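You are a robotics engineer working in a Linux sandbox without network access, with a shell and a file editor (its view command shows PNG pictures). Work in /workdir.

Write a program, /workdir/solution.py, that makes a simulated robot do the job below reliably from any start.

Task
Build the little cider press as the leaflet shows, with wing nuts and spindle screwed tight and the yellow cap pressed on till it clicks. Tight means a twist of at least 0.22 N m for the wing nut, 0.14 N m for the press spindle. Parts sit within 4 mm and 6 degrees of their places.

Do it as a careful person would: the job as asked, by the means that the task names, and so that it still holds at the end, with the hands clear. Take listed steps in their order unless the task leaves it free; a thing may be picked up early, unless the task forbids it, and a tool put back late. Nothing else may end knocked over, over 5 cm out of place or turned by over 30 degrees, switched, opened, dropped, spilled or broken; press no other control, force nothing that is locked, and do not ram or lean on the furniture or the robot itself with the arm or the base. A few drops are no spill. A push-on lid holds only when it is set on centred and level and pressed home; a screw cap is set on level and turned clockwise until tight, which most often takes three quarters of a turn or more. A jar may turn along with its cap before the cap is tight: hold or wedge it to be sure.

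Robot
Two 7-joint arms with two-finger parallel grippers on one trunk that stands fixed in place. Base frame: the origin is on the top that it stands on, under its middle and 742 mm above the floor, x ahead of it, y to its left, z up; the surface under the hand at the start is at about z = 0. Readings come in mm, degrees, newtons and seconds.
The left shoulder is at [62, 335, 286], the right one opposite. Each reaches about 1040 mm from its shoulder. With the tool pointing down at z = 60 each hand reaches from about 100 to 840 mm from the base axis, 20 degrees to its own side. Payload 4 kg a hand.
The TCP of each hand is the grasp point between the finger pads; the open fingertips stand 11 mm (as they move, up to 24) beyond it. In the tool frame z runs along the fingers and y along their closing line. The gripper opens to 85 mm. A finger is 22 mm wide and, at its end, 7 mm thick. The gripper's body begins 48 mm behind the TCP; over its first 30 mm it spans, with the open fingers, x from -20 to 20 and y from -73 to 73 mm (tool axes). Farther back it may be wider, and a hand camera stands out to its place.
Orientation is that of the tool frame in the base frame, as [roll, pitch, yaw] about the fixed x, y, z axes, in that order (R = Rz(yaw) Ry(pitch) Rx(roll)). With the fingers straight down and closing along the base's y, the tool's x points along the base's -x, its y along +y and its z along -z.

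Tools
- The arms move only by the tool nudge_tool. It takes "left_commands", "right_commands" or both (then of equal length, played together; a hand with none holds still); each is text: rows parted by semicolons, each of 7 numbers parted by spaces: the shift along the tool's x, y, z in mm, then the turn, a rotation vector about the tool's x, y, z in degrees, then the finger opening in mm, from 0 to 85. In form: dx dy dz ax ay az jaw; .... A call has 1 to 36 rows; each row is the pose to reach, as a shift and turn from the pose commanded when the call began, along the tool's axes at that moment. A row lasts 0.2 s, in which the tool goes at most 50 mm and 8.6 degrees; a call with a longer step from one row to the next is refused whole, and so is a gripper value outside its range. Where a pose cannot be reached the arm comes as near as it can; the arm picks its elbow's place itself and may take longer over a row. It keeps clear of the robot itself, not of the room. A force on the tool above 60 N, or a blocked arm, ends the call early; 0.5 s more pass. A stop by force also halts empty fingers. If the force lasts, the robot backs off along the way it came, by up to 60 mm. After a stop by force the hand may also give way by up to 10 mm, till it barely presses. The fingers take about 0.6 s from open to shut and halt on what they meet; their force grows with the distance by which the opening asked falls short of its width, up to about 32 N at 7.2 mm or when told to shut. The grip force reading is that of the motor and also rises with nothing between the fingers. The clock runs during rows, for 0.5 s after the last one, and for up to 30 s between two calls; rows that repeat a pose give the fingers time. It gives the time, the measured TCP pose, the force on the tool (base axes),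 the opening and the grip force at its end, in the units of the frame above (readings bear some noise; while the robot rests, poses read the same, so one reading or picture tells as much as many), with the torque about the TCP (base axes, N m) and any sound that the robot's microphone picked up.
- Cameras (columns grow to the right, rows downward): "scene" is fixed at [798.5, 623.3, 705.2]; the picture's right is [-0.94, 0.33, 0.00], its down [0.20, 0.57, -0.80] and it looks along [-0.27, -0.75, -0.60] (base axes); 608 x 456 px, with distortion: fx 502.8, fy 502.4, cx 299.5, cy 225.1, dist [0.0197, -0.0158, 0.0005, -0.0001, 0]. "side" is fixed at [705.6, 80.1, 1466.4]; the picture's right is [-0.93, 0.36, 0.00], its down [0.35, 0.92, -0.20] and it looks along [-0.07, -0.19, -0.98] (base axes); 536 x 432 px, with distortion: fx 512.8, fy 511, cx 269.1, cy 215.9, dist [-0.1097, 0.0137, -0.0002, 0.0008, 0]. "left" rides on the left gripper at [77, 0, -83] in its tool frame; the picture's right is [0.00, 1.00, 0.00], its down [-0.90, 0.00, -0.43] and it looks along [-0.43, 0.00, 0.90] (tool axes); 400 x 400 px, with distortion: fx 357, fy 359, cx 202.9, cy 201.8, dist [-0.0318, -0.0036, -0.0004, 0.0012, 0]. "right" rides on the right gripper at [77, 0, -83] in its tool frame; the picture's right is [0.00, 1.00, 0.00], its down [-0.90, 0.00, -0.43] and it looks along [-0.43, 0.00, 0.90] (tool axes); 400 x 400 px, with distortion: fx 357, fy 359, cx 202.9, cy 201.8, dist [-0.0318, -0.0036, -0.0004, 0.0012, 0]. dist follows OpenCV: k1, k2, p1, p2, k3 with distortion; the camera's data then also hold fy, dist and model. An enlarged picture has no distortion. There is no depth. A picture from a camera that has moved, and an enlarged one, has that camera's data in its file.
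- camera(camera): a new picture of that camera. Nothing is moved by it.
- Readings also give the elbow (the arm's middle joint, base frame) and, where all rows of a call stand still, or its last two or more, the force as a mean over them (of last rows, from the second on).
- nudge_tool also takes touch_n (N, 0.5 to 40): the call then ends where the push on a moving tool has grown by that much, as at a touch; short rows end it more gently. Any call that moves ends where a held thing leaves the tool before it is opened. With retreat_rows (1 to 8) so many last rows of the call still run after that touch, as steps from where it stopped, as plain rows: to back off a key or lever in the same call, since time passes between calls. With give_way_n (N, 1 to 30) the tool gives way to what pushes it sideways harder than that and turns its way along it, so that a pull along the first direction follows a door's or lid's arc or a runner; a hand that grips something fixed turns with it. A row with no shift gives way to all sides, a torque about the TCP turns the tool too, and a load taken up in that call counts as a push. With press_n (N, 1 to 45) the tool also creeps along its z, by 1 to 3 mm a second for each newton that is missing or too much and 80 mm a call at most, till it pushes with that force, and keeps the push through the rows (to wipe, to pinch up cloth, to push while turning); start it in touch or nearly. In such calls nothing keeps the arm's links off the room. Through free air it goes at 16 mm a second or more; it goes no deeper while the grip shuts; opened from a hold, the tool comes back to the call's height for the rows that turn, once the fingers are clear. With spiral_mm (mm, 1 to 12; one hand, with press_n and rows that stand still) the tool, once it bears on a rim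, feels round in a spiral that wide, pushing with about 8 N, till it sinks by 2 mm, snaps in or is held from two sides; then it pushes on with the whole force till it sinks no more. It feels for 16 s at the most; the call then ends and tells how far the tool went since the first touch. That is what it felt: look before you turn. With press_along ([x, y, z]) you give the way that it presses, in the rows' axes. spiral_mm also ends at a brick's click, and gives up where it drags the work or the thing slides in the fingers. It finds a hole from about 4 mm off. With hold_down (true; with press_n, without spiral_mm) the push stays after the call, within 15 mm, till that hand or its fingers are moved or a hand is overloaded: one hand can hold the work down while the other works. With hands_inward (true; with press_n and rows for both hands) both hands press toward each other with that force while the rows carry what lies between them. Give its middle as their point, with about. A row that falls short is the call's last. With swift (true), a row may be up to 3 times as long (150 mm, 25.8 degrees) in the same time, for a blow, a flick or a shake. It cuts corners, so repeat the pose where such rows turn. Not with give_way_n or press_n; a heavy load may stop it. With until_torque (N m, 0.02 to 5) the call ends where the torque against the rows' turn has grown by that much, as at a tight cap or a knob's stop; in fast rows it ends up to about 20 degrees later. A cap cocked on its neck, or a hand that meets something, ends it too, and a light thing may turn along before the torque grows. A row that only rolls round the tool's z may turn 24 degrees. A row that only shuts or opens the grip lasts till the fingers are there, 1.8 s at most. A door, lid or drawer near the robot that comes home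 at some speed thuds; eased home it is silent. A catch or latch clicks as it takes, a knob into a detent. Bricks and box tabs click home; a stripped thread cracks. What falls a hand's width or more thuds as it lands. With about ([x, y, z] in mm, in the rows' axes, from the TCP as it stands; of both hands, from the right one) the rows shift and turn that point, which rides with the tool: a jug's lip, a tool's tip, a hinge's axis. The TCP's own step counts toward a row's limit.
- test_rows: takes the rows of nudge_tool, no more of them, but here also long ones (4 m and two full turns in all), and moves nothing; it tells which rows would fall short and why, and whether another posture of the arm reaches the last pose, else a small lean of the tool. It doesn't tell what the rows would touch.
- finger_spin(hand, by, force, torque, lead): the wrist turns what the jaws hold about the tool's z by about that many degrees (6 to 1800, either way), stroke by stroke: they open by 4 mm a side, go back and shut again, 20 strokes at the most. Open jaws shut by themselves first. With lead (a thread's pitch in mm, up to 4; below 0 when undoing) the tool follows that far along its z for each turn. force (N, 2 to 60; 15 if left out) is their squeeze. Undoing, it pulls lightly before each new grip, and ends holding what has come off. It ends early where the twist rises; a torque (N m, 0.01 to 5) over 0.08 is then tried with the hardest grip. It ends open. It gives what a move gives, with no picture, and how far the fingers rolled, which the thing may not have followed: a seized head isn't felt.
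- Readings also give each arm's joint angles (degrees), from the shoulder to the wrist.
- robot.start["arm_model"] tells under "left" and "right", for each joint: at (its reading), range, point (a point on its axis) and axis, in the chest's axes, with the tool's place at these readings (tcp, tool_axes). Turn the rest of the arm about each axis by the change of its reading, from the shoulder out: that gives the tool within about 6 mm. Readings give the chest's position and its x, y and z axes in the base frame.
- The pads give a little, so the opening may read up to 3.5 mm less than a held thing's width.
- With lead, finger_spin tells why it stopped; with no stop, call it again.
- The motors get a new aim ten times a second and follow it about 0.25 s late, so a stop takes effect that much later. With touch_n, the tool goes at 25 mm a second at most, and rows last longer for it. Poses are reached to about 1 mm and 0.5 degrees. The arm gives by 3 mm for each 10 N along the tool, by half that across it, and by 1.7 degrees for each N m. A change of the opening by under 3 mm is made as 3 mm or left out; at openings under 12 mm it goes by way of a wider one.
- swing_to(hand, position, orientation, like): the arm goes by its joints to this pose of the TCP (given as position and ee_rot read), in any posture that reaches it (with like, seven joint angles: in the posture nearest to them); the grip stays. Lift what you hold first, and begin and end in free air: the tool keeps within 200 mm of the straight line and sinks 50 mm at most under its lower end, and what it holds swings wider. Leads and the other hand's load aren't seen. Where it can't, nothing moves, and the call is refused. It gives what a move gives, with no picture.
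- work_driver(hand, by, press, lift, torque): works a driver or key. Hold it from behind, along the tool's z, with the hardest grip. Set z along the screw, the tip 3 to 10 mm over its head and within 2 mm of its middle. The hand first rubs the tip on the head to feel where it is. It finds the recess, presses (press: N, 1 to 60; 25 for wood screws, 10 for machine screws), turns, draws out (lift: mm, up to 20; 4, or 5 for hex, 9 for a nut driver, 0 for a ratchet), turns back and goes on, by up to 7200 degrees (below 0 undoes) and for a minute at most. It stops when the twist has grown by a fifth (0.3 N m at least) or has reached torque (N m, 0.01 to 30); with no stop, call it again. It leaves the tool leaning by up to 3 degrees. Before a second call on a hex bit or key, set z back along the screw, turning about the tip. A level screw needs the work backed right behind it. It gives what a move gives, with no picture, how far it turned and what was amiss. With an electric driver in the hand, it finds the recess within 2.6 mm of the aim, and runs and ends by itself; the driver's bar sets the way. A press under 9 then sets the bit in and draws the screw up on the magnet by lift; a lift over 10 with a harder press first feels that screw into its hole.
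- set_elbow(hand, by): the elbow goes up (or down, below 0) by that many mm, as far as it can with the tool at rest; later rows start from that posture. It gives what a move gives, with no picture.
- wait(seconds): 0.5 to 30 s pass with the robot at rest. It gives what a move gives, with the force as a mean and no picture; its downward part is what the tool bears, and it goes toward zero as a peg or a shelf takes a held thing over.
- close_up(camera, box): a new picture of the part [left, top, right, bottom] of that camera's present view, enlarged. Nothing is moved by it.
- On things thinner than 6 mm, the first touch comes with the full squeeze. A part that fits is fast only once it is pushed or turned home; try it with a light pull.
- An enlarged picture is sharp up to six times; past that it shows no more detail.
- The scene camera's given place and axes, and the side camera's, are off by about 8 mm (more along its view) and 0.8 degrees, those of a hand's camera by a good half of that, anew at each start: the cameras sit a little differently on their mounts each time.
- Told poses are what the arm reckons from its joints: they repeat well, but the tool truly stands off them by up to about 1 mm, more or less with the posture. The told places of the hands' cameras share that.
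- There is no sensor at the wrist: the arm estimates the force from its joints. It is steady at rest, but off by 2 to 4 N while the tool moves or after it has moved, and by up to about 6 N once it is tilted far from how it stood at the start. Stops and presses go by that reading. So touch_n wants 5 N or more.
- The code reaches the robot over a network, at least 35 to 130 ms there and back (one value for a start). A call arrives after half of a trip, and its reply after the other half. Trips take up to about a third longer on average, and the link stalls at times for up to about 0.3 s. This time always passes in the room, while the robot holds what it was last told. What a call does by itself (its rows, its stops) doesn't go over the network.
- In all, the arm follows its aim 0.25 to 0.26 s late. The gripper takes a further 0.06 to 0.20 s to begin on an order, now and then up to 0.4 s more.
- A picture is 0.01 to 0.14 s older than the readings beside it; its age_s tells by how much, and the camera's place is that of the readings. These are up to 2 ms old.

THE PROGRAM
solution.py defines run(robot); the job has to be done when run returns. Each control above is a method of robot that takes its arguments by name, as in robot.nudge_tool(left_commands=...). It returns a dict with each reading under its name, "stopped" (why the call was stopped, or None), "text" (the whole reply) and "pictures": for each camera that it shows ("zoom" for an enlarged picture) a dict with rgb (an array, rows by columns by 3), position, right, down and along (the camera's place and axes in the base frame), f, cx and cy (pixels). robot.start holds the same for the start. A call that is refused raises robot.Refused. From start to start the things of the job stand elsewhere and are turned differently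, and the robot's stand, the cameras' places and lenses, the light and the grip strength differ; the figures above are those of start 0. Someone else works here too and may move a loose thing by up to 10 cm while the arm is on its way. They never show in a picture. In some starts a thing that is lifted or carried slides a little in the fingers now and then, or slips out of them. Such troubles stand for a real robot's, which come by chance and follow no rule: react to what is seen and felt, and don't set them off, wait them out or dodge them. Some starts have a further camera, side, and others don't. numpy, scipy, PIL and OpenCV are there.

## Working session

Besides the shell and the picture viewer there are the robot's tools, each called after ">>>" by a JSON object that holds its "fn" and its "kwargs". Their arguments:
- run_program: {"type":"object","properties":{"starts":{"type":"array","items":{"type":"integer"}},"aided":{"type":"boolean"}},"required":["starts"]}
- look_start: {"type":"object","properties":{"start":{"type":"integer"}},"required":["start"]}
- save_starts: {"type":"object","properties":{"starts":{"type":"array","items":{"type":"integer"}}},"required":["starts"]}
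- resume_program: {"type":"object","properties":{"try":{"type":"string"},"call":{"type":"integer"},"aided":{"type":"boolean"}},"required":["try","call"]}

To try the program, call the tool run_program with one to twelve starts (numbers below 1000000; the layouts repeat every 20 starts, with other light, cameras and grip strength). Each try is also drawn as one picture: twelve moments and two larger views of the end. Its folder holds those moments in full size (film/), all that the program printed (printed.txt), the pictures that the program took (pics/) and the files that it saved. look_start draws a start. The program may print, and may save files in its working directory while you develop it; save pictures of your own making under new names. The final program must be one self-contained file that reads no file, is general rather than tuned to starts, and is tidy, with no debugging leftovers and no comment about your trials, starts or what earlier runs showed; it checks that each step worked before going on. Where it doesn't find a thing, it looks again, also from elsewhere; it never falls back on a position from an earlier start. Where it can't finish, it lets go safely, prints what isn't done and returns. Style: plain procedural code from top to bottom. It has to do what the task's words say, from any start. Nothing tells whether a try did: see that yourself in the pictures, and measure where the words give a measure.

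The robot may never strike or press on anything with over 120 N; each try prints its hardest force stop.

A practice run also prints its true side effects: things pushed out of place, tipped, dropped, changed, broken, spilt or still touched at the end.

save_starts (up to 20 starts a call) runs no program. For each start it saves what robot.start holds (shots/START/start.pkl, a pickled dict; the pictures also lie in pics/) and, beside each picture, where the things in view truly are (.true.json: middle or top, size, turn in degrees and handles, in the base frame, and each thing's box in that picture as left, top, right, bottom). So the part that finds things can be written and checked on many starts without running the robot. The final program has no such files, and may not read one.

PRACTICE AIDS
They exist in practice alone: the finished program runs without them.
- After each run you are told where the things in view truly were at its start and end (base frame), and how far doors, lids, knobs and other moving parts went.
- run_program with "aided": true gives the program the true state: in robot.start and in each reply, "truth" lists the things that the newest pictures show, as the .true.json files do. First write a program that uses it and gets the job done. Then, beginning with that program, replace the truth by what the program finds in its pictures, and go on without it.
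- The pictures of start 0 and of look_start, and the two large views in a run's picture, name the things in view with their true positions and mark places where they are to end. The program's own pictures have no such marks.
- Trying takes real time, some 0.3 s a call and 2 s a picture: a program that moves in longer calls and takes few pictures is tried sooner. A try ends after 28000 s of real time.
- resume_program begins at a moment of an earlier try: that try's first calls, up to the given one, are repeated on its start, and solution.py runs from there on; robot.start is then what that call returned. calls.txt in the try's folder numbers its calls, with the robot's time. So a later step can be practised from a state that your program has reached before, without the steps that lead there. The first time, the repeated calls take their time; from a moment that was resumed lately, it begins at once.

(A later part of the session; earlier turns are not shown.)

```bash
cd /workdir; cat src/60_handle.py
```

```text
# ---------------------------------------------------------------- choosing a grip
# A grip is the tool's pose in the part's frame. Goals are pairs of a cost and a pose in the press's frame.

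def skew_of(pinch):
    """How far the faces that the two pads meet stand to either side of the closing line."""
    return pinch["width"] / 2 * np.tan(np.radians(wrapped(pinch["yaw"], 90)))


def contact(pinch, grip):
    """How long a stretch of the pinched faces the pads meet."""
    x, z = np.mgrid[-10:11, 0:24].reshape(2, -1)
    pad = moved(grip, np.c_[x, 0 * x, fingertips(pinch["width"]) - z])
    pad = pad[(pad[:, 2] >= pinch["low"]) & (pad[:, 2] <= pinch["high"])]
    across = pad @ np.cross(grip[:3, 1], [0, 0, 1])
    faces = [pad[np.abs(across - side * skew_of(pinch)) <= max(pinch["length"], 1)] for side in (-1, 1)]
    return min(norm(np.ptp(face, axis=0)) if len(face) else 0.0 for face in faces)


def grips_of(name, place):
    """The ways to pinch a part that lies at a place: their costs, pinches and grips. A skew pinch goes right to the ground."""
    ground, slope = lowest(name, place), np.degrees(np.arctan2(place[2, 1], place[2, 0]))
    for rank, pinch in enumerate(PINCHES[name]):
        tip, skew = fingertips(pinch["width"]), skew_of(pinch) != 0
        corners = np.array([[x, y * (pinch["opening"] / 2 + 7), tip] for x in (-11, 11) for y in (-1, 1)])
        if pinch["length"] == 0 or name == "hoop":
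            yaws = (slope if tilt_of(place) > 2 else 0) + np.arange(0, 360, 30)
        else:
            yaws = (pinch["yaw"], pinch["yaw"] + 180)
        shifts = {"beam": [(x, 0) for x in (0, -40, 40, -75, 75, -110, 110)], "hoop": [(0, -HOOP_RADIUS), (0, HOOP_RADIUS)]}
        for yaw, lean in itertools.product(yaws, (-90, 90) if skew else range(-176, 177, 8)):
            turn = downward(0, 0, pinch["hold"] + 5 + 11 * abs(np.sin(np.radians(lean))), yaw)
            if tilt_of(place @ turn @ pose(pitch=lean)) < 180 - (10 if skew else STEEPEST_LEAN) or abs((place @ turn)[2, 1]) > 0.6:
                continue
            for (x, y), up in itertools.product(shifts.get(name, [(0, 0)]), (0, -4, -8, -14, -22, -44, 6, 13.5)):
                tool = place @ turn @ pose(x, y, -up, pitch=lean) @ pose(z=5 - tip)
                depth = ground - moved(tool, corners)[:, 2].min()
                grip = inv(place) @ raised(tool, depth + 0.3 if skew else max(0.0, depth + 1.8))
                stretch = contact(pinch, grip)
                if stretch >= 4:
                    yield (12 if name == "nut" else 6) * rank + abs(x) / 8 + 3 * bool(up) + abs(up) / 3 + 2 * max(0, 8 - stretch), pinch, grip


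def crowding(room, tool, things, weight):
    """A cost for coming near things with the hand; with a weight of BARRED they must not be touched."""
    free = clearance(room, tool, things)
    return max(0.0, 8 - free) / 2 + weight * (np.clip(2 - free, 0, 15) if weight < BARRED else free < 0)


def best_goal(hand, name, pinch, grip, goals, limit=BARRED):
    """The cost and the pose of the goal that suits a grip best, of those that cost less than the limit."""
    part, press, options, best = PARTS[name], state[hand]["press"], [], None
    for cost, goal in goals:
        tool = press @ goal @ grip
        cost += strain(hand, tool)
        if cost < limit:
            camera_outside = tool[:2, 0] @ (tool - press)[:2, 3] > 0
            options.append((cost + strain(hand, raised(tool, part["mouth"] + 15)) / 1.01 + 1.5 * camera_outside, press @ goal))
    for cost, goal in sorted(options, key=lambda option: option[0]):
        if cost < min(limit, 0.9 * BARRED):
            room, tool = hand_shape(pinch["width"], pinch["width"] + 9), raised(goal @ grip, part["rest"] - 1)
            cost += crowding(room, tool, fixed_things(hand), BARRED) + crowding(room, tool, loose_parts(), 5)
            cost += BARRED * (clearance(body_of(name), raised(goal, part["rest"]), loose_parts()) < 2)
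            limit, best = (cost, goal) if cost < limit else (limit, best)
    return limit, best


def stand_off(name, pinch, grip):
    """How far back along its axis the tool must be for the fingertips to be clear of the part."""
    points = moved(inv(grip), SHAPES[name]["points"])
    return fingertips(pinch["width"]) - points[np.abs(points[:, 0]) < 25, 2].min() + 8


def plan(name, guess, goals, failed):
    """The hand, the part's pose, the pinch and the grip that suit both its place and a goal, unlike the tool poses that keep failing."""
    options, best, limit = [], None, 0.9 * BARRED
    for place in [guess, upended(name, guess)] if name in REVERSIBLE and tilt_of(guess) > 30 else [guess]:
        for cost, pinch, grip in grips_of(name, place):
            tool = place @ grip
            cost += 8 * max(0, sum(np.abs(six_of(inv(tool) @ other)).max() < 7 for other in failed) - 1)
            options += [(cost + strain(hand, tool) + 2 * is_parked(hand), hand, place, pinch, grip) for hand in HANDS]
    for cost, hand, place, pinch, grip in sorted(options, key=lambda option: option[0]):
        if cost >= limit:
            break
        tool, hover = place @ grip, place @ grip @ pose(z=-stand_off(name, pinch, grip) - 35)
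        camera = tool @ state[hand]["mount"]
        cost += max(strain(hand, hover), strain(hand, raised(tool, 60))) / 1.01
        cost += 3 * (camera[2, 2] > -0.5 or hidden(middle_of(name, place)[None], camera[:3, 3], standing(hand) + loose_parts())[0])
        cost += best_goal(hand, name, pinch, grip, goals, limit - cost)[0] if cost < limit else 0
        for extra, opening in ((0, pinch["opening"]), (4, pinch["width"] + 9)):
            room = hand_shape(pinch["width"], opening)
            if cost + extra < limit - 0.5 and clearance(room, tool, [(body_of(name), place)]) > -0.5:
                extra += (crowding(room, tool, fixed_things(hand), BARRED) + crowding(room, hover, fixed_things(hand), BARRED)
                          + crowding(room, tool, loose_parts() + state["stands"], 5))
                if cost + extra < limit - 0.5:
                    limit, best = cost + extra, (hand, place, dict(pinch, opening=opening), grip)
    return best


def resting_goals(name, near):
    """Free places on the board for a part to be gripped anew: upright if it can be, else as nearly so as it can.
    A squat part that is let go on the edge of its underside falls upright."""
    press, thing, things = state["left"]["press"], SHAPES[name], standing("left") + loose_parts() + state["stands"]
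    taken = moved(inv(press), np.r_[points_of(things), [moved(at, other["middle"]) for other, at in things]])[:, :2]
    spots, goals = np.mgrid[-380:381:20, -70:131:20].reshape(2, -1).T, []
    costs = (norm(spots - middle_of(name, inv(press) @ near)[:2], axis=1) / 50 + np.abs(spots[:, 1] - 50) / 30
             - np.minimum(cdist(spots, taken).min(axis=1), 80) / 6)
    costs[hidden(moved(press, np.insert(spots, 2, BOARD + 2, axis=1)), np.array([0, 0, 1e6]), things)] = np.inf
    spins = range(0, 360, thing["period"] // 2 or 30)
    tilts = (90,) if name in ("stave", "block", "spindle") else (38, 90)
    turns = [np.eye(4), pose(pitch=180)] + [pose(pitch=tilt) @ pose(yaw=spin) for tilt in tilts for spin in spins]
    while len(goals) < 70 * len(turns) and costs.min() < np.inf:
        spot, cost = spots[costs.argmin()], costs.min() + 15
        costs[norm(spots - spot, axis=1) < 70] = np.inf
        for yaw, turn in itertools.product(range(0, 360, 30), turns):
            goal = pose(*spot, 0, yaw) @ turn @ pose(*-thing["middle"])
            goal = raised(goal, BOARD - lowest(name, goal))
            if cdist(moved(goal, thing["points"][::4])[:, :2], taken[norm(taken - spot, axis=1) < thing["radius"] + 12]).min(initial=99) > 12:
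                goals.append((cost + tilt_of(goal), goal))
    return goals


# ---------------------------------------------------------------- taking and placing

def holds(hand, width):
    return -4 < state[hand]["width"] - width < 3


def let_go(hand, opening, distance):
    """Opens the fingers and draws them back along the tool."""
    state[hand]["load"] = None
    set_jaw(hand, opening)
    glide(hand, state[hand]["aim"] @ pose(z=-distance), step=25)


def drag(name, place):
    """Draws a part towards free room with the shut fingertips on its top. Tells whether a hand could get there."""
    points, press = moved(place, body_of(name)["points"]), state["left"]["press"]
    tall = points_of(fixed_things("left") + loose_parts() + state["stands"])
    tall = tall[tall[:, 2] > points[:, 2].min() + 4, :2]
    top = points[points[:, 2] > points[:, 2].max() - 2]
    top = top[norm(top - top.mean(axis=0), axis=1).argmin()] if name == "hoop" else top.mean(axis=0)
    way = max(circle(40, 0, sides=12), key=lambda way: sum(min(50, cdist((points + share * way)[::3, :2], tall).min()) for share in (0.2, 0.5, 1))
              - abs(moved(inv(press), top + way)[1] - 50) / 4 - abs(way @ place[:3, 0]) * (name in ("beam", "handle")))
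    options = []
    for hand, yaw, pitch, roll in itertools.product(HANDS, range(0, 360, 30), (0, -18, 18, -36, 36), (0, -25, 25)):
        tool = downward(*top, yaw) @ pose(pitch=pitch, roll=roll) @ pose(z=-fingertips(0))
        ends = (tool, pose(*way) @ tool, raised(tool, 45))
        cost = max(strain(hand, end) for end in ends)
        if cost < BARRED:
            options.append((cost + max(crowding(hand_shape(0, 4), end, fixed_things(hand) + loose_parts(), BARRED) for end in ends), hand, tool))
    cost, hand, tool = min(options, key=lambda option: option[0], default=(BARRED, None, None))
    if cost < BARRED:
        state["trail"] = top + way
        travel(use(hand), raised(tool, 45), 0)
        feel(hand, raised(tool, -8), 6)
        send(hand, between(state[hand]["aim"], pose(*way) @ state[hand]["aim"], 2), press_n=6, press_along=(-tool[2, :3]).tolist())
        lift(hand, 45)
    return cost < BARRED


def fetch(name, guess, goals, failed):
    """Lifts the part that lies at about the guessed place. Gives the hand that holds it. The hand wants to see
    the part between its fingers first, unless a search has just shown that it is there all the same."""
    way = plan(name, guess, goals, failed) or plan(name, guess, resting_goals(name, guess), failed)
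    if way is None:
        if not drag(name, guess):
            state["found"][name].append(guess)
        raise Trouble(f"the {name} lies where the fingers cannot get at it")
    hand, guess, pinch, grip = way
    arm, back, wary = state[use(hand)], stand_off(name, pinch, grip), all(gap(guess @ grip, tool) > 25 for tool in failed)
    failed.append(guess @ grip)
    state["trail"] = middle_of(name, guess)
    travel(hand, guess @ grip @ pose(z=-back - 35), pinch["opening"])
    place = inspect(hand, name, guess)
    if place is None and wary:
        raise Trouble(f"the {name} is not where it was seen")
    place = guess if place is None else place
    if np.abs(six_of(inv(guess) @ place)).max() > 6:
        state["found"][name].insert(0, place)
        state["trail"] = None
        raise Trouble(f"the {name} has shifted")
    if tilt_of(guess) > 1:
        place = raised(place, lowest(name, guess) - lowest(name, place))
    glide(hand, place @ grip @ pose(z=-back))
    feel(hand, place @ grip)
    seen = inspect(hand, name, place)
    if seen is None or gap(seen, place) > 3.5:
        seen = None if wary else place
    if seen is not None and norm((arm["pose"] - place @ grip)[:3, 3]) < 4:
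        set_jaw(hand, 0)
    if arm["jaw"] > 0 or not holds(hand, pinch["width"]):
        let_go(hand, pinch["opening"], back + 20)
        raise Trouble(f"the {name} was not gripped")
    centred = inv(grip)
    centred[[0, 2], 3] = (inv(arm["pose"]) @ seen)[[0, 2], 3]
    arm.update(load=name, pinch=pinch, grip=inv(centred), source=seen)
    state["trail"] = None
    lift(hand, 18 + max([7] + [stand["height"] for stand, _ in stand_under(name, seen)]))
    return hand


def measure_hold(hand):
    """Finds from a picture how the part lies in the fingers now; it may have slid or swung. Gives the view."""
    arm, name = state[hand], state[hand]["load"]
    thing = SHAPES[name]
    view = look(hand, middle_of(name, held_pose(hand)), thing["radius"] + 12)
    check_load(hand)
    tool, others = view["tool"], standing(hand)
    expected = tool @ inv(arm["grip"])
    pads = tool @ pose(z=fingertips(arm["width"]) - 6) @ pose(pitch=np.degrees(np.arctan2(-tool[2, 0], -tool[2, 2])))
    edges = visible_edges(thing, expected, view, others)
    slides = np.array([pads @ pose(x, 0, z, pitch=pitch) for x in range(-8, 9) for z in range(-5, 15) for pitch in range(-24, 25, 2)])
    slides = slides @ inv(pads) @ expected
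    ranks = np.argsort(-agreement(view, slides, edges[::1 + len(edges) // 120], 2.0).mean(axis=1))
    spin = bool(thing["period"]) or abs(expected[:3, 2] @ pads[:3, 2]) < 0.9
    place, quality = fit([view], thing, expected, (0.7, 0.7, 1.5, 0.7, 1, 0.7 * spin), others=others, pivot=pads)
    slid, merit = best_fit([view], thing, slides[ranks[:40:8]], (2, 0.7, 3, 1.5, 4, 2 * spin), others=others, pivot=pads)
    if merit > quality + 0.12:
        place, quality = slid, merit
    if quality < 0.4 or not holds(hand, arm["pinch"]["width"]):
        raise Trouble(f"the {name} lies askew in the fingers")
    arm["grip"] = inv(place) @ tool
    return view


def tip_target(hand, point):
    """The aim that brings the middle of the held part's underside to a point, without turning the tool."""
    arm = state[hand]
    target = arm["aim"].copy()
    target[:3, 3] = point + (arm["pose"] - held_pose(hand))[:3, 3]
    return target


def goal_error(hand, view, goal):
    """How far a view shows the goal to be off, going by the floor's stripes under a stave and by the spindle under the cap."""
    name, press = state[hand]["load"], state[hand]["press"]
    thing, place = (SHAPES["stripes"], press) if name == "stave" else (SHAPES["spindle"], press @ dict(state["built"])["spindle"])
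    others = [(other, at) for other, at in standing(hand) if other is not thing] + [(SHAPES[name], held_pose(hand))]
    seen, quality = fit([view], thing, place, (1, 1, 0, 0, 0, 0.1), (1.2, 0.8), others)
    return (seen @ inv(place) @ goal - goal)[:3, 3] * (quality > 0.6)


def insert(hand, goal):
    """Lowers the held part into its place, as far as the fingers can follow it, and lets it go."""
    arm, name = state[hand], state[hand]["load"]
    part, width, hover = PARTS[name], arm["pinch"]["width"], PARTS[name]["mouth"] + 13
    travel(hand, raised(goal @ arm["grip"], hover + 2))
    for x, y in ((0, 0), (0, 0), (0, 0.8), (0, -0.8), (1.2, 0), (-1.2, 0), (0, 1.6), (0, -1.6), (2.4, 0), (-2.4, 0)):
        for _ in range(3):
            view = measure_hold(hand)
            turn = six_of(inv(goal) @ held_pose(hand))[3:]
            depth = next((depth for depth in np.arange(-3, part["mouth"], 0.5)
                          if clearance(hand_shape(width, width + 9), raised(goal @ arm["grip"], depth), standing(hand)) > 1.2), BARRED)
            if depth > part["rest"] + 1 or strain(hand, goal @ arm["grip"]) >= BARRED:
                raise Trouble(f"the {name} cannot be set in as it lies in the fingers")
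            if norm(turn) > 0.8:
                glide(hand, raised(goal @ arm["grip"], hover))
            if norm(turn) < 3:
                break
        point = moved(pose(*goal[:3, 3], heading(arm["pose"])), np.array([x, y, 0]))
        point += goal_error(hand, view, goal) if name in ("stave", "cap") else 0
        glide(hand, tip_target(hand, point + [0, 0, hover - 2]))
        feel(hand, tip_target(hand, point + [0, 0, depth]), 7)
        height = held_pose(hand)[2, 3] - goal[2, 3]
        if height < max(part["rest"], depth + 1):
            let_go(hand, width + 9, stand_off(name, arm["pinch"], arm["grip"]) + 32)
            return
        lift(hand, hover - height)
        if height > part["mouth"] + 6:
            break
    raise Trouble(f"the {name} does not go in")


def resting_place(hand, goals):
    """Where to set the held part down, if possible so that the next grip can take it to a goal or turn it farther up."""
    arm, name = state[hand], state[hand]["load"]
    rests, places = resting_goals(name, held_pose(hand)), []
    while len(places) < 10:
        place = best_goal(hand, name, arm["pinch"], arm["grip"], rests)[1]
        if place is None:
            break
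        if not goals or plan(name, place, goals + [rest for rest in rests if tilt_of(rest[1]) < tilt_of(place) - 45], []):
            return place
        places.append(place)
        tried = inv(arm["press"]) @ place
        rests = [(cost + 3 * (gap(rest, tried) < 60), rest) for cost, rest in rests if not np.allclose(rest, tried)]
    return (places + [arm["source"]])[0]


def set_down(hand, goals=()):
    """Sets a part that is still held down on the board, or else on what is under it."""
    arm, name = state[hand], state[hand]["load"]
    if name:
        with contextlib.suppress(Trouble):
            travel(hand, raised(resting_place(hand, goals) @ arm["grip"], 30))
    if arm["load"]:
        feel(hand, raised(arm["aim"], -15 - lowest(name, held_pose(hand))), 6)
        state["trail"] = middle_of(name, held_pose(hand))
        let_go(hand, arm["pinch"]["opening"], stand_off(name, arm["pinch"], arm["grip"]) + 20)


def locate(views, hand, name, goal, low, high):
    """The pose of a part that has been let go between two heights above its goal, or None."""
    thing, others, starts = SHAPES[name], standing(hand), []
    for yaw in np.arange(0, thing["period"], 4) if name in ("nut", "spindle") else [0]:
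        stack = np.array([raised(goal, z) @ pose(yaw=yaw) for z in np.arange(low, high + 0.1, 0.7)])
        scores = sum(agreement(view, stack, visible_edges(thing, stack[0], view, others), 1.5).mean(axis=1) for view in views)
        starts += [(scores[k], stack[k]) for k in np.argsort(-scores)[:2]]
    starts = [start for _, start in sorted(starts, key=lambda start: -start[0])[:6]] + [goal]
    loose = 1.5 if name in ("hoop", "plate", "block") else 0.4
    place, quality = best_fit(views, thing, starts, (loose, loose, 2, 1, 1, 3 * bool(thing["period"])), others=others)
    return place if quality > 0.35 else None
```

```bash
cd /workdir; cat src/70_steps.py; cat dev/ld.py; cat dev/sv.py; cat dev/t47.py
```

```text
# ---------------------------------------------------------------- making a part fast
# Each of these takes the hand that let the part go and the part's home, and gives its place in the press's frame.

def see_home(hand, name, home):
    """Looks whether a part that only has to be put in its place is home."""
    press, radius = state[hand]["press"], SHAPES[name]["radius"] + 10
    goal = press @ home
    middle = middle_of(name, goal) + [0, 0, SHAPES[name]["height"] / 5]
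    for count in (0, 3) if name in ("stave", "handle") else (2, 3):
        views = look_around(hand, middle, radius, count, 10) if count else [look(hand, middle, radius)]
        place = locate(views, hand, name, goal, -2, PARTS[name]["mouth"] / 2 + 5) if views else None
        if place is not None and np.abs(six_of(inv(raised(goal, -0.7)) @ place)).max() < 3.7:
            return inv(press) @ pose(*place[:2, 3], goal[2, 3], yaw_of(place))
    raise Trouble(f"the {name} is not home")


def roll(hand, angle, jaw, **options):
    """Turns the tool about its own axis, clockwise from above."""
    start, count = state[hand]["aim"], int(abs(angle) / 23) + 1
    return send(hand, [start @ pose(yaw=angle * (k + 1) / count) for k in range(count)], jaw, **options)


def tighten(hand, name, idle):
    """Grips a seated part and turns it on in small steps. Tells whether the twist rose to one of the thread's limits,
    or so far that the part prises the fingers open, which takes about 0.3 N m on the spindle's square."""
    arm, thread, readings = state[hand], THREADS[name], []
    set_jaw(hand, 0)
    width, narrowest = thread["seated"][0], arm["width"]
    for _ in range(24) if holds(hand, width) else ():
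        send(hand, [arm["aim"] @ pose(yaw=2)] + [arm["aim"] @ pose(yaw=4)] * 3)
        readings.append(arm["torque"][2] - idle)
        narrowest = min(narrowest, arm["width"])
        if arm["width"] > max(width, narrowest) + 1.5 or any(
                len(readings) >= count and np.mean(readings[-count:]) >= mean for count, mean in thread["limits"]):
            return True
    return False


def spin_down(hand, name, height):
    """Turns a part that stands so high on its thread in fast half turns, till the twist rises or it must be down.
    Gives the twists that were read while it ran free."""
    arm, thread, idle = state[hand], THREADS[name], []
    (width, opening, _), (x, y, z) = thread["loose"], arm["aim"][:3, 3] - [0, 0, max(0, height)]
    while True:
        set_jaw(hand, 0)
        angle = wrist_turn(hand, arm["aim"]) + 90
        height -= angle / 360 * thread["lead"]
        if not holds(hand, width) or roll(hand, angle, 0, until_torque=thread["alarm"])["stopped"] or height < -0.6:
            return idle
        idle.append(arm["torque"][2])
        set_jaw(hand, opening)
        roll(hand, -180, opening)
        glide(hand, downward(x, y, z + max(0, height), heading(arm["aim"])))


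def screw_down(hand, name, home):
    """Screws a nut or the spindle from the start of its thread down to its seat, grips it anew and tightens it."""
    hand = use(nearest_hand(state[hand]["press"] @ home))
    arm, thing, thread = state[hand], SHAPES[name], THREADS[name]
    goal, idle, stage = arm["press"] @ home, [0.0], "loose"
    for _ in range(12):
        travel(hand, downward(*goal[:2, 3], goal[2, 3] + thing["height"] + 60, azimuth(hand, goal) + 60), thread["loose"][1])
        view = look(hand, middle_of(name, goal) + [0, 0, 5 + thing["height"] / 5], thing["radius"] + 10)
        place = locate([view], hand, name, goal, -1, 12)
        if place is None or gap(place, goal) > 2.5 or tilt_of(place) > 6:
            raise Trouble(f"the {name} is not on its thread")
        height, top = place[2, 3] - goal[2, 3], moved(place, np.array([0, 0, 0.85 * thing["height"]]))
        stage = stage if height < 2 else "loose"
        if stage == "tight":
            return inv(arm["press"]) @ pose(*top[:2], goal[2, 3], yaw_of(place))
        width, opening, hold = thread[stage]
        tools = [downward(*top[:2], goal[2, 3] + max(0, height) + hold + fingertips(width), yaw_of(place) + yaw)
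                 for yaw in range(0, 360, thing["period"])]
        tool = min(tools, key=lambda tool: abs(wrist_turn(hand, tool) - 30))
        glide(hand, raised(tool, 25), opening)
        there = feel(hand, tool)
        if there and stage == "loose":
            idle += spin_down(hand, name, height)
            stage = "seated"
        elif there:
            stage = "tight" if tighten(hand, name, np.median(idle)) else "loose"
        let_go(hand, opening, 30)
    raise Failure(f"the {name} does not come tight")


def clicked():
    return "snap" in state["sounds"] or "click" in state["sounds"]


def press_on(hand, name, home):
    """Pushes the cap down with the shut fingertips, step by step, till it clicks; it may have done so as it was set on."""
    hand = use(nearest_hand(state[hand]["press"] @ home))
    arm, thing = state[hand], SHAPES[name]
    goal = arm["press"] @ home
    for pushes in itertools.count():
        travel(hand, downward(*goal[:2, 3], goal[2, 3] + thing["height"] + 70, azimuth(hand, goal)), 48)
        place = locate([look(hand, middle_of(name, goal), thing["radius"] + 10)], hand, name, goal, -1, 8)
        if place is None or gap(place, goal) > 2.5:
            raise Trouble(f"the {name} is not on the spindle")
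        if clicked():
            return home
        if pushes == 2:
            raise Failure(f"the {name} did not click")
        target = downward(*place[:2, 3], goal[2, 3] + thing["height"] + fingertips(0), heading(arm["aim"]))
        glide(hand, raised(target, 25), 0)
        glide(hand, raised(target, 10))
        idle = arm["force"][2]
        feel(hand, raised(target, -10), 6)
        for _ in range(30):
            if clicked() or arm["force"][2] - idle > 50 or send(hand, [raised(arm["aim"], -1), *[raised(arm["aim"], -2)] * 3])["stopped"]:
                break
        lift(hand, arm["pose"][2, 3] - arm["aim"][2, 3] + 40)


# ---------------------------------------------------------------- the job

def homes(name, centre, yaw=0.0, cost=0.0):
    """The goals at which a part is home on the upright through a pose, at all the yaws that serve."""
    period = 30 if name == "nut" else SHAPES[name]["period"] or 30
    return [(cost, pose(*centre[:2, 3], PARTS[name]["home"], yaw + turn)) for turn in range(0, 360, period)]


def mount(name, goals, make_fast=see_home):
    """Fetches a part, sets it in at one of the goals and makes it fast. Gives its place in the press's frame."""
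    failed = []
    for _ in range(14):
        try:
            for hand in HANDS:
                set_down(hand, goals)
            guess = whereabouts(name)
            if guess is None:
                break
            hand = fetch(name, guess, goals, failed)
            arm = state[hand]
            goal = best_goal(hand, name, arm["pinch"], arm["grip"], goals)[1]
            if goal is None:
                raise Trouble(f"the {name} needs another grip")
            state["sounds"] = ""
            insert(hand, goal)
            state["trail"] = middle_of(name, goal)
            place = make_fast(hand, name, inv(arm["press"]) @ goal)
            state.update(trail=None, built=state["built"] + [(name, place)])
            return place
        except Trouble as trouble:
            print(f"Trying again: {trouble}.")
    raise Failure(f"the {name} could not be mounted")


def build(done):
    centre = np.eye(4)
    find_press()
    survey()
    sockets = [pose(yaw=yaw) @ pose(STAVE_RADIUS, yaw=90) for yaw in (180, 216, 252, 144, 288, 108, 324, 0, 72, 36)]
    while sockets:
        stave = mount("stave", [goal for rank, socket in enumerate(sockets) for goal in homes("stave", socket, yaw_of(socket), 4 * rank)])
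        sockets = [socket for socket in sockets if gap(socket, stave) > 10]
    done.append("staves")
    mount("hoop", homes("hoop", centre))
    done.append("hoop")
    plate = mount("plate", homes("plate", centre))
    done.append("plate")
    mount("block", homes("block", plate))
    done.append("block")
    beam = mount("beam", homes("beam", centre))
    done.append("beam")
    for post in (pose(-POST_RADIUS), pose(POST_RADIUS)):
        mount("nut", homes("nut", post), screw_down)
    done.append("wing nuts")
    spindle = mount("spindle", homes("spindle", beam, 2), screw_down)
    done.append("spindle")
    mount("handle", homes("handle", spindle, wrapped(yaw_of(spindle), 90)))
    done.append("handle")
    mount("cap", homes("cap", spindle), press_on)
    done.append("cap")


def run(robot):
    begin(robot)
    done = []
    try:
        build(done)
    except (Failure, robot.Refused) as trouble:
        print(f"Stopped: {trouble}.")
    for step, hand in itertools.product((set_down, park), HANDS):
        try:
            step(hand)
        except (Trouble, robot.Refused) as trouble:
            print(f"The {hand} hand could not clear up: {trouble}.")
    left = [step for step in ("staves", "hoop", "plate", "block", "beam", "wing nuts", "spindle", "handle", "cap") if step not in done]
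    print("Not done: " + ", ".join(left) + "." if left else "The press is built.")
import pickle,sys,glob,numpy as np,time,re
exec('\n'.join(open(f).read() for f in sorted(glob.glob('src/*.py'))))
from show import sheet
np.set_printoptions(suppress=True,precision=2,linewidth=200)
def P6(m): return None if m is None else np.r_[m[:3,3],Rotation.from_matrix(m[:3,:3]).as_euler('xyz',degrees=True)[::-1]].round(2)
def rd(p):
    out=[]
    with open(p,'rb') as f:
        while 1:
            try: out.append(pickle.load(f))
            except EOFError: return out
def rdir(n):
    n=str(n).split('_');return sorted(glob.glob(f'runs/{int(n[0]):03d}_start'+(n[1] if n[1:] else '*')))[0]
class views:
    "lazy: views('22_0')[i] or [a:b]"
    def __init__(s,n):
        import os
        s.p=rdir(n)+'/views.pkl';ix='dev/ix_%s.pkl'%os.path.basename(rdir(n));s.c={}
        if os.path.exists(ix): s.o=pickle.load(open(ix,'rb'))
        else:
            s.o=[]
            with open(s.p,'rb') as f:
                while 1:
                    t=f.tell()
                    try: pickle.load(f);s.o.append(t)
                    except (EOFError,pickle.UnpicklingError): break
            pickle.dump(s.o,open(ix,'wb'))
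    def __len__(s): return len(s.o)
    def __getitem__(s,i):
        if isinstance(i,slice): return [s[k] for k in range(*i.indices(len(s)))]
        if i not in s.c:
            if len(s.c)>40: s.c.clear()
            with open(s.p,'rb') as f: f.seek(s.o[i]);v=pickle.load(f)
            v['image']=60*np.log(cv2.GaussianBlur(v['rgb'].astype(np.float32),(0,0),.8)+40);v['fingers']=[(finger_shape(v['width']),v['tool'])];v['slant']=1.1
            s.c[i]=v
        return s.c[i]
def draw(v,thing,P,im=None,col=(0,255,255),k=1,others=()):
    if im is None: im=cv2.resize(v['rgb'],None,fx=k,fy=k,interpolation=cv2.INTER_CUBIC)
    E=visible_edges(thing,P,v,others)
    for p in project(v,moved(P,E[:,:3])): cv2.circle(im,tuple(np.round(((p+.5)*k-.5)*16).astype(int).tolist()),12,col,-1,cv2.LINE_AA,4)
    return im
def setup(n):
    "state as after find_press, from an old run"
    st=pickle.load(open(rdir(n)+'/state.pkl','rb'))
    state.clear();state.update(built=[("base",np.eye(4))],shunned=[("table",np.eye(4))]+[("leaflet's space",pose(x)) for x in(-250,250)],found={k:[] for k in PARTS},stands=[],trail=None,sounds='',searches=0)
    for h in HANDS:
        a=st[h];p=a['press']
        if p[:2,1]@p[:2,3]<0: a['press']=p@pose(yaw=180)
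        a['load']=None;state[h]=a
    return st
# board arrangement in the press frame
TRUE={'hoop':[(290,-25)],'plate':[(-230,-45)],'block':[(-365,-60)],'beam':[(0,160)],'handle':[(-260,60)],'spindle':[(-200,150)],'nut':[(-275,150),(-350,150)],'cap':[(-390,60)],'stave':[(201+46*k,y) for k in range(5) for y in(104,172)]}
# sv.py RUN cols size n n n-m ... : views with the last fits drawn
from ld import *
V=views(sys.argv[1]);F=rd(rdir(sys.argv[1])+'/fits.pkl') if 'raw' not in sys.argv else []
ids=[]
for a in sys.argv[4:]:
    if a=='raw': F=[];continue
    a=a.split('-');ids+=range(int(a[0]),min(len(V),int(a[-1])+1))
ims=[];lab=[]
for i in ids:
    v=V[i];im=v['rgb'].copy();l=str(i);best={}
    for f in F:
        if i in f['views'] and (f['name'] not in best or len(f['views'])>len(best[f['name']]['views']) or f['q']>best[f['name']]['q']): best[f['name']]=f
    for f,c in zip(best.values(),[(0,255,255),(0,255,0),(255,0,255),(255,255,0)]*5):
        if f['name'] in SHAPES: draw(dict(v,pose=f['cams'][f['views'].index(i)]),SHAPES[f['name']],f['place'],im,c);l+=' %s %.2f'%(f['name'],f['q'])
    ims.append(im);lab.append(l)
sheet(ims,lab,'dev/m.png',int(sys.argv[2]),int(sys.argv[3]))
from ld import *
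n='28_36'
for call in (131,188,302):
    s0=pickle.load(open(rdir(n)+'/state_%d.pkl'%call,'rb'));state.clear();state.update(s0)
    sockets=[pose(yaw=yaw)@pose(STAVE_RADIUS,yaw=90) for yaw in (180,216,252,144,288,108,324,0,72,36)]
    goals=[(4*r,pose(*s[:2,3],38,yaw_of(s)+t)) for r,s in enumerate(sockets) for t in (0,180)]
    P={131:state['found']['stave'][0],188:pose(291,-43.3,18.5,44.7,-1.9,-89.9),302:pose(292.9,-33.2,19.,55.2,-3.8,-89.7)}[call]
    if call==131: state['found']['stave'].pop(0)
    r=plan('stave',P,goals,[])
    print(call,None if r is None else (r[0],r[2]['width'],r[2]['opening'],P6(r[3]),contact(r[2],r[3])))
    if r is None:
        r=plan('stave',P,resting_goals('stave',P),[]);print('  rest',r[0],P6(r[3]),contact(r[2],r[3]))
    for k in (3,6,9):
        state['built']=state['built'][:1]+[('stave',raised(s,38)) for s in sockets[:k]]
        r=plan('stave',P,goals[2*k:],[])
        print('   with',k,None if r is None else (r[0],r[2]['width'],r[2]['opening'],P6(r[3]),contact(r[2],r[3])))
```

```bash
cd /workdir; awk '$1>=165 && $1<=310' runs/029_start47/log.txt | cut -c1-260
```

```text
 166  317.9   send feel<insert right 8 [ 396.6 -126.9  154.8  -18.1    0.  -179.8] e [ 0.5  0.1 -2.9  0.1 -0.   0.1] F [-0.4  1.4  2. ] T [-0.35 -0.09  0.01] w 30.0 stopped in row 8 (right hand): touch  
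 166  317.9 let_go stave in press frame [-18.  -56.2  37.9 161.9   0.1  -0.5]
 170  321.7 locate right stave [-0.   0.3 -0.2  0.2 -0.  -0.2] v[44] q0.74 0.75 0.75 
 170  321.7 ===== stave real 649
 170  321.7 plan stave 16 goals right w30/46 grip [  0.    0.  116.6 -90.    0.  180. ] tool [ 557.5 -391.1  128.6  -89.9    0.  -180. ] joints [21.2, 18.4, -12.6, 104.7, 4.6, 57.2, -53.7] 
 173  326.9 inspect right stave [ 557.7 -391.4   12.    -0.     0.     0. ] d [ 0.3 -0.3 -0.   0.   0.  -0.1] v[45] q0.78 0.78 0.39 
 177  330.7 inspect right stave [ 557.9 -391.6   12.    -0.2    0.    -0. ] d [ 0.2 -0.2 -0.  -0.   0.  -0.2] v[46] q0.93 0.93 0.16 
 180  335.1   send travel<insert right 21 [ 575.2 -333.7  171.9  -85.1   -0.1 -179.9] e [231.1  25.4 101.7   0.1   0.1  25.7] F [-1.4 -1.   0.9] T [-0.07 -0.29 -0.12] w 0.0 EXC  
 180  335.1 ## Trying again: the stave slipped out of the fingers.
 180  335.1 ===== stave real 673
 192  352.8 spot stave v[47, 48, 49, 50] 0.26[270, 162, 64, 0] 
 201  370.7 pin_down stave None v[51, 52, 53] best 0.30 raw 0.30 cpu 4
 201  370.7 spot stave v[47, 48, 49, 50] 0.73[212, 50, 31, 77] cpu 18
 210  407.8 pin_down stave ([212, 50, 31, 77], array([ 457.6, -337.1,   19.1,   68.3,   -6.8,   76.5])) v[54, 55, 56] best 0.78 raw 0.78 cpu 3
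 210  407.8 search stave [188. 121. 108.] True missing 0 cpu 29
 210  407.8 plan stave 16 goals right w30/46 grip [   0.    13.8  118.6  -90.   -48.  -180. ] tool [ 559.9 -383.2   60.   -18.1   28.2 -172.3] joints [-32.2, 35.1, -40.0, 95.9, 18.6, 59.3, 99.4] 
 214  419.7 inspect right stave [ 457.1 -336.9   18.9   68.2   -6.2   76.5] d [ 0.  -0.  -0.6 -0.   0.  -0.5] v[57] q0.85 -0.05 -0.00 
 215  421.1   send fetch<mount right 1 [ 577.1 -388.1  101.2  -19.    26.2 -175.3] e [ -3.3  -6.  -29.3  -2.1   2.1   0.3] F [12.4 -0.5 42.2] T [-1.74  0.59  0.32] w 46.8   [-12.4, 59.3, -2.7, 54.0, -6.1, 92.0, -8.4]
 217  423.6   send feel<fetch right 10 [ 578.2 -385.5  100.1  -19.    25.9 -176.4] e [ -2.6  -8.7 -43.5  -3.2   2.4   0.3] F [-0.5  0.7  2.6] T [-0.36 -0.17  0.13] w 46.0 stopped in row 3 (right hand): touch  
 219  424.7 inspect right stave [ 457.3 -336.2   19.2   68.    -6.2   76.4] d [ 0.7  0.2  0.  -0.1 -0.1 -0.1] v[58] q0.87 0.07 0.09 
 220  426.3   send set_jaw<let_go right 2 [ 578.  -386.2  100.5  -19.1   25.9 -176.2] e [ 0.4 -1.  -0.2 -3.   2.4  0.3] F [-0.2 -0.2  1.8] T [-0.24 -0.07  0.04] w 46.0   [-11.6, 59.2, -2.3, 54.0, -5.7, 91.9, -8.8]
 221  427.3   send let_go<let_go right 2 [ 591.  -393.8  130.7  -19.1   26.  -176. ] e [-1.  -2.1  1.4 -2.8  2.3  0.4] F [ 0.3 -0.1 -1.7] T [-0.09  0.04  0.01] w 46.0   [-12.0, 59.7, -2.2, 47.0, -5.9, 98.4, -9.1]
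 222  428.6 ## Trying again: the stave was not gripped.
 222  428.6 ===== stave real 847
 234  448.4 spot stave v[59, 60, 61, 62] 0.31[351, 115, 65, 0] 
 243  466.4 pin_down stave None v[63, 64, 65] best -0.00 raw 0.67 cpu 7
 243  466.4 spot stave v[59, 60, 61, 62] 0.75[212, 50, 31, 77] cpu 18
 252  505.9 pin_down stave ([212, 50, 31, 76], array([ 457.3, -337. ,   18.9,   68.3,   -6.7,   76.3])) v[66, 67, 68] best 0.81 raw 0.81 cpu 3
 252  505.9 search stave [212.  50.  31.] True missing 0 cpu 31
 252  505.9 plan stave 16 goals right w30/46 grip [ -0.   13.8 118.6 -90.  -48.  180. ] tool [ 559.6 -383.    60.1  -18.1   28.1 -172.4] joints [-25.2, 31.9, -28.3, 96.5, 10.6, 57.4, 106.5] 
 256  518.1 inspect right stave [ 457.1 -336.7   18.9   68.3   -6.2   76.4] d [ 0.2  0.  -0.3  0.   0.1 -0.4] v[69] q0.89 -0.04 -0.07 
 257  519.5   send fetch<mount right 1 [ 578.1 -387.1  100.8  -18.9   26.3 -175.3] e [ -2.5  -6.8 -29.2  -2.1   1.9   0.3] F [10.8 -1.4 40.7] T [-1.64  0.35  0.45] w 46.4   [-8.9, 59.4, 6.1, 53.8, -12.5, 93.0, -4.6]
 259  522.0   send feel<fetch right 10 [ 578.4 -384.2  100.2  -19.2   25.9 -176.6] e [ -2.7  -9.5 -43.3  -3.3   2.4   0.5] F [-1.3  0.9  3.5] T [-0.4  -0.33 -0.1 ] w 46.0 stopped in row 3 (right hand): touch  
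 261  523.2 inspect right stave [ 457.4 -336.4   19.1   68.    -6.2   76.4] d [ 0.5  0.1  0.2 -0.  -0.2 -0.1] v[70] q0.85 0.06 0.04 
 262  524.8   send set_jaw<let_go right 2 [ 578.3 -384.6  100.7  -19.1   25.8 -176. ] e [-0.2 -1.7 -0.1 -2.7  2.5  0.4] F [0.2 0.  2.4] T [-0.26 -0.08 -0.06] w 46.0   [-8.2, 58.9, 6.2, 54.4, -12.1, 92.3, -5.1]
 263  525.8   send let_go<let_go right 2 [ 591.6 -392.7  131.   -19.2   25.9 -175.9] e [-1.2 -2.4  1.1 -2.6  2.4  0.5] F [-0.8 -1.2  0.4] T [-0.13 -0.16 -0.09] w 46.0   [-9.0, 59.5, 6.3, 47.2, -12.1, 98.9, -5.8]
 264  527.1 ## Trying again: the stave was not gripped.
 264  527.1 ===== stave real 1035
 276  546.9 spot stave v[71, 72, 73, 74] 0.31[351, 115, 65, 0] 
 285  565.0 pin_down stave None v[75, 76, 77] best -0.00 raw 0.62 cpu 5
 285  565.0 spot stave v[71, 72, 73, 74] 0.76[212, 50, 31, 77] cpu 17
 294  601.8 pin_down stave ([212, 50, 32, 77], array([ 457.4, -337. ,   19.5,   68.2,   -6.7,   76.5])) v[78, 79, 80] best 0.74 raw 0.74 cpu 3
 294  601.8 search stave [212.  50.  31.] True missing 0 cpu 28
 294  601.8 plan stave 16 goals right w30/46 grip [  -0.    15.4  117.5  -90.   -56.  -180. ] tool [ 558.4 -382.6   61.6  -19.3   20.4 -172.9] joints [-18.0, 30.0, -17.0, 97.0, 3.3, 56.5, 113.2] 
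 298  613.6 inspect right stave [ 457.  -336.8   19.2   68.1   -6.3   76.6] d [-0.  -0.2 -0.5  0.1  0.  -0.4] v[81] q0.81 0.18 0.05 
 299  615.0   send fetch<mount right 1 [ 572.5 -385.6  103.5  -19.9   18.  -175.1] e [ -1.   -6.9 -28.4  -1.7   2.5   0.1] F [ 2.9  2.9 44. ] T [-2.07 -0.1   0.3 ] w 46.8   [-3.1, 51.9, 16.4, 67.9, -19.4, 80.3, 1.2]
 301  617.5   send feel<fetch right 10 [ 572.6 -384.9  101.7  -20.1   17.8 -176.4] e [ -0.5  -7.4 -42.3  -2.9   2.7   0.3] F [-1.2  0.8  0.8] T [-0.25 -0.26 -0.01] w 46.0 stopped in row 3 (right hand): touch  
 303  618.6 inspect right stave [ 457.1 -336.7   19.2   68.1   -6.1   76.5] d [ 0.1 -0.3  0.1 -0.1 -0.  -0.2] v[82] q0.86 0.19 0.08 
 304  620.2   send set_jaw<let_go right 2 [ 572.7 -386.4  101.7  -20.1   17.9 -176. ] e [ 1.1  0.  -0.2 -2.5  2.6  0.3] F [-3.1  1.1  0. ] T [-0.37 -0.44 -0.05] w 46.0   [-2.6, 51.9, 16.6, 68.1, -18.8, 79.9, 0.5]
 305  621.3   send let_go<let_go right 2 [ 581.6 -392.4  135.6  -20.2   17.8 -176. ] e [-1.1 -1.4  0.  -2.5  2.7  0.4] F [-0.7  0.   0.7] T [-0.18 -0.17  0.06] w 46.0   [-3.3, 50.9, 16.8, 63.2, -18.2, 85.6, -0.4]
 306  622.6 ## Trying again: the stave was not gripped.
 306  622.6 ===== stave real 1195
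```

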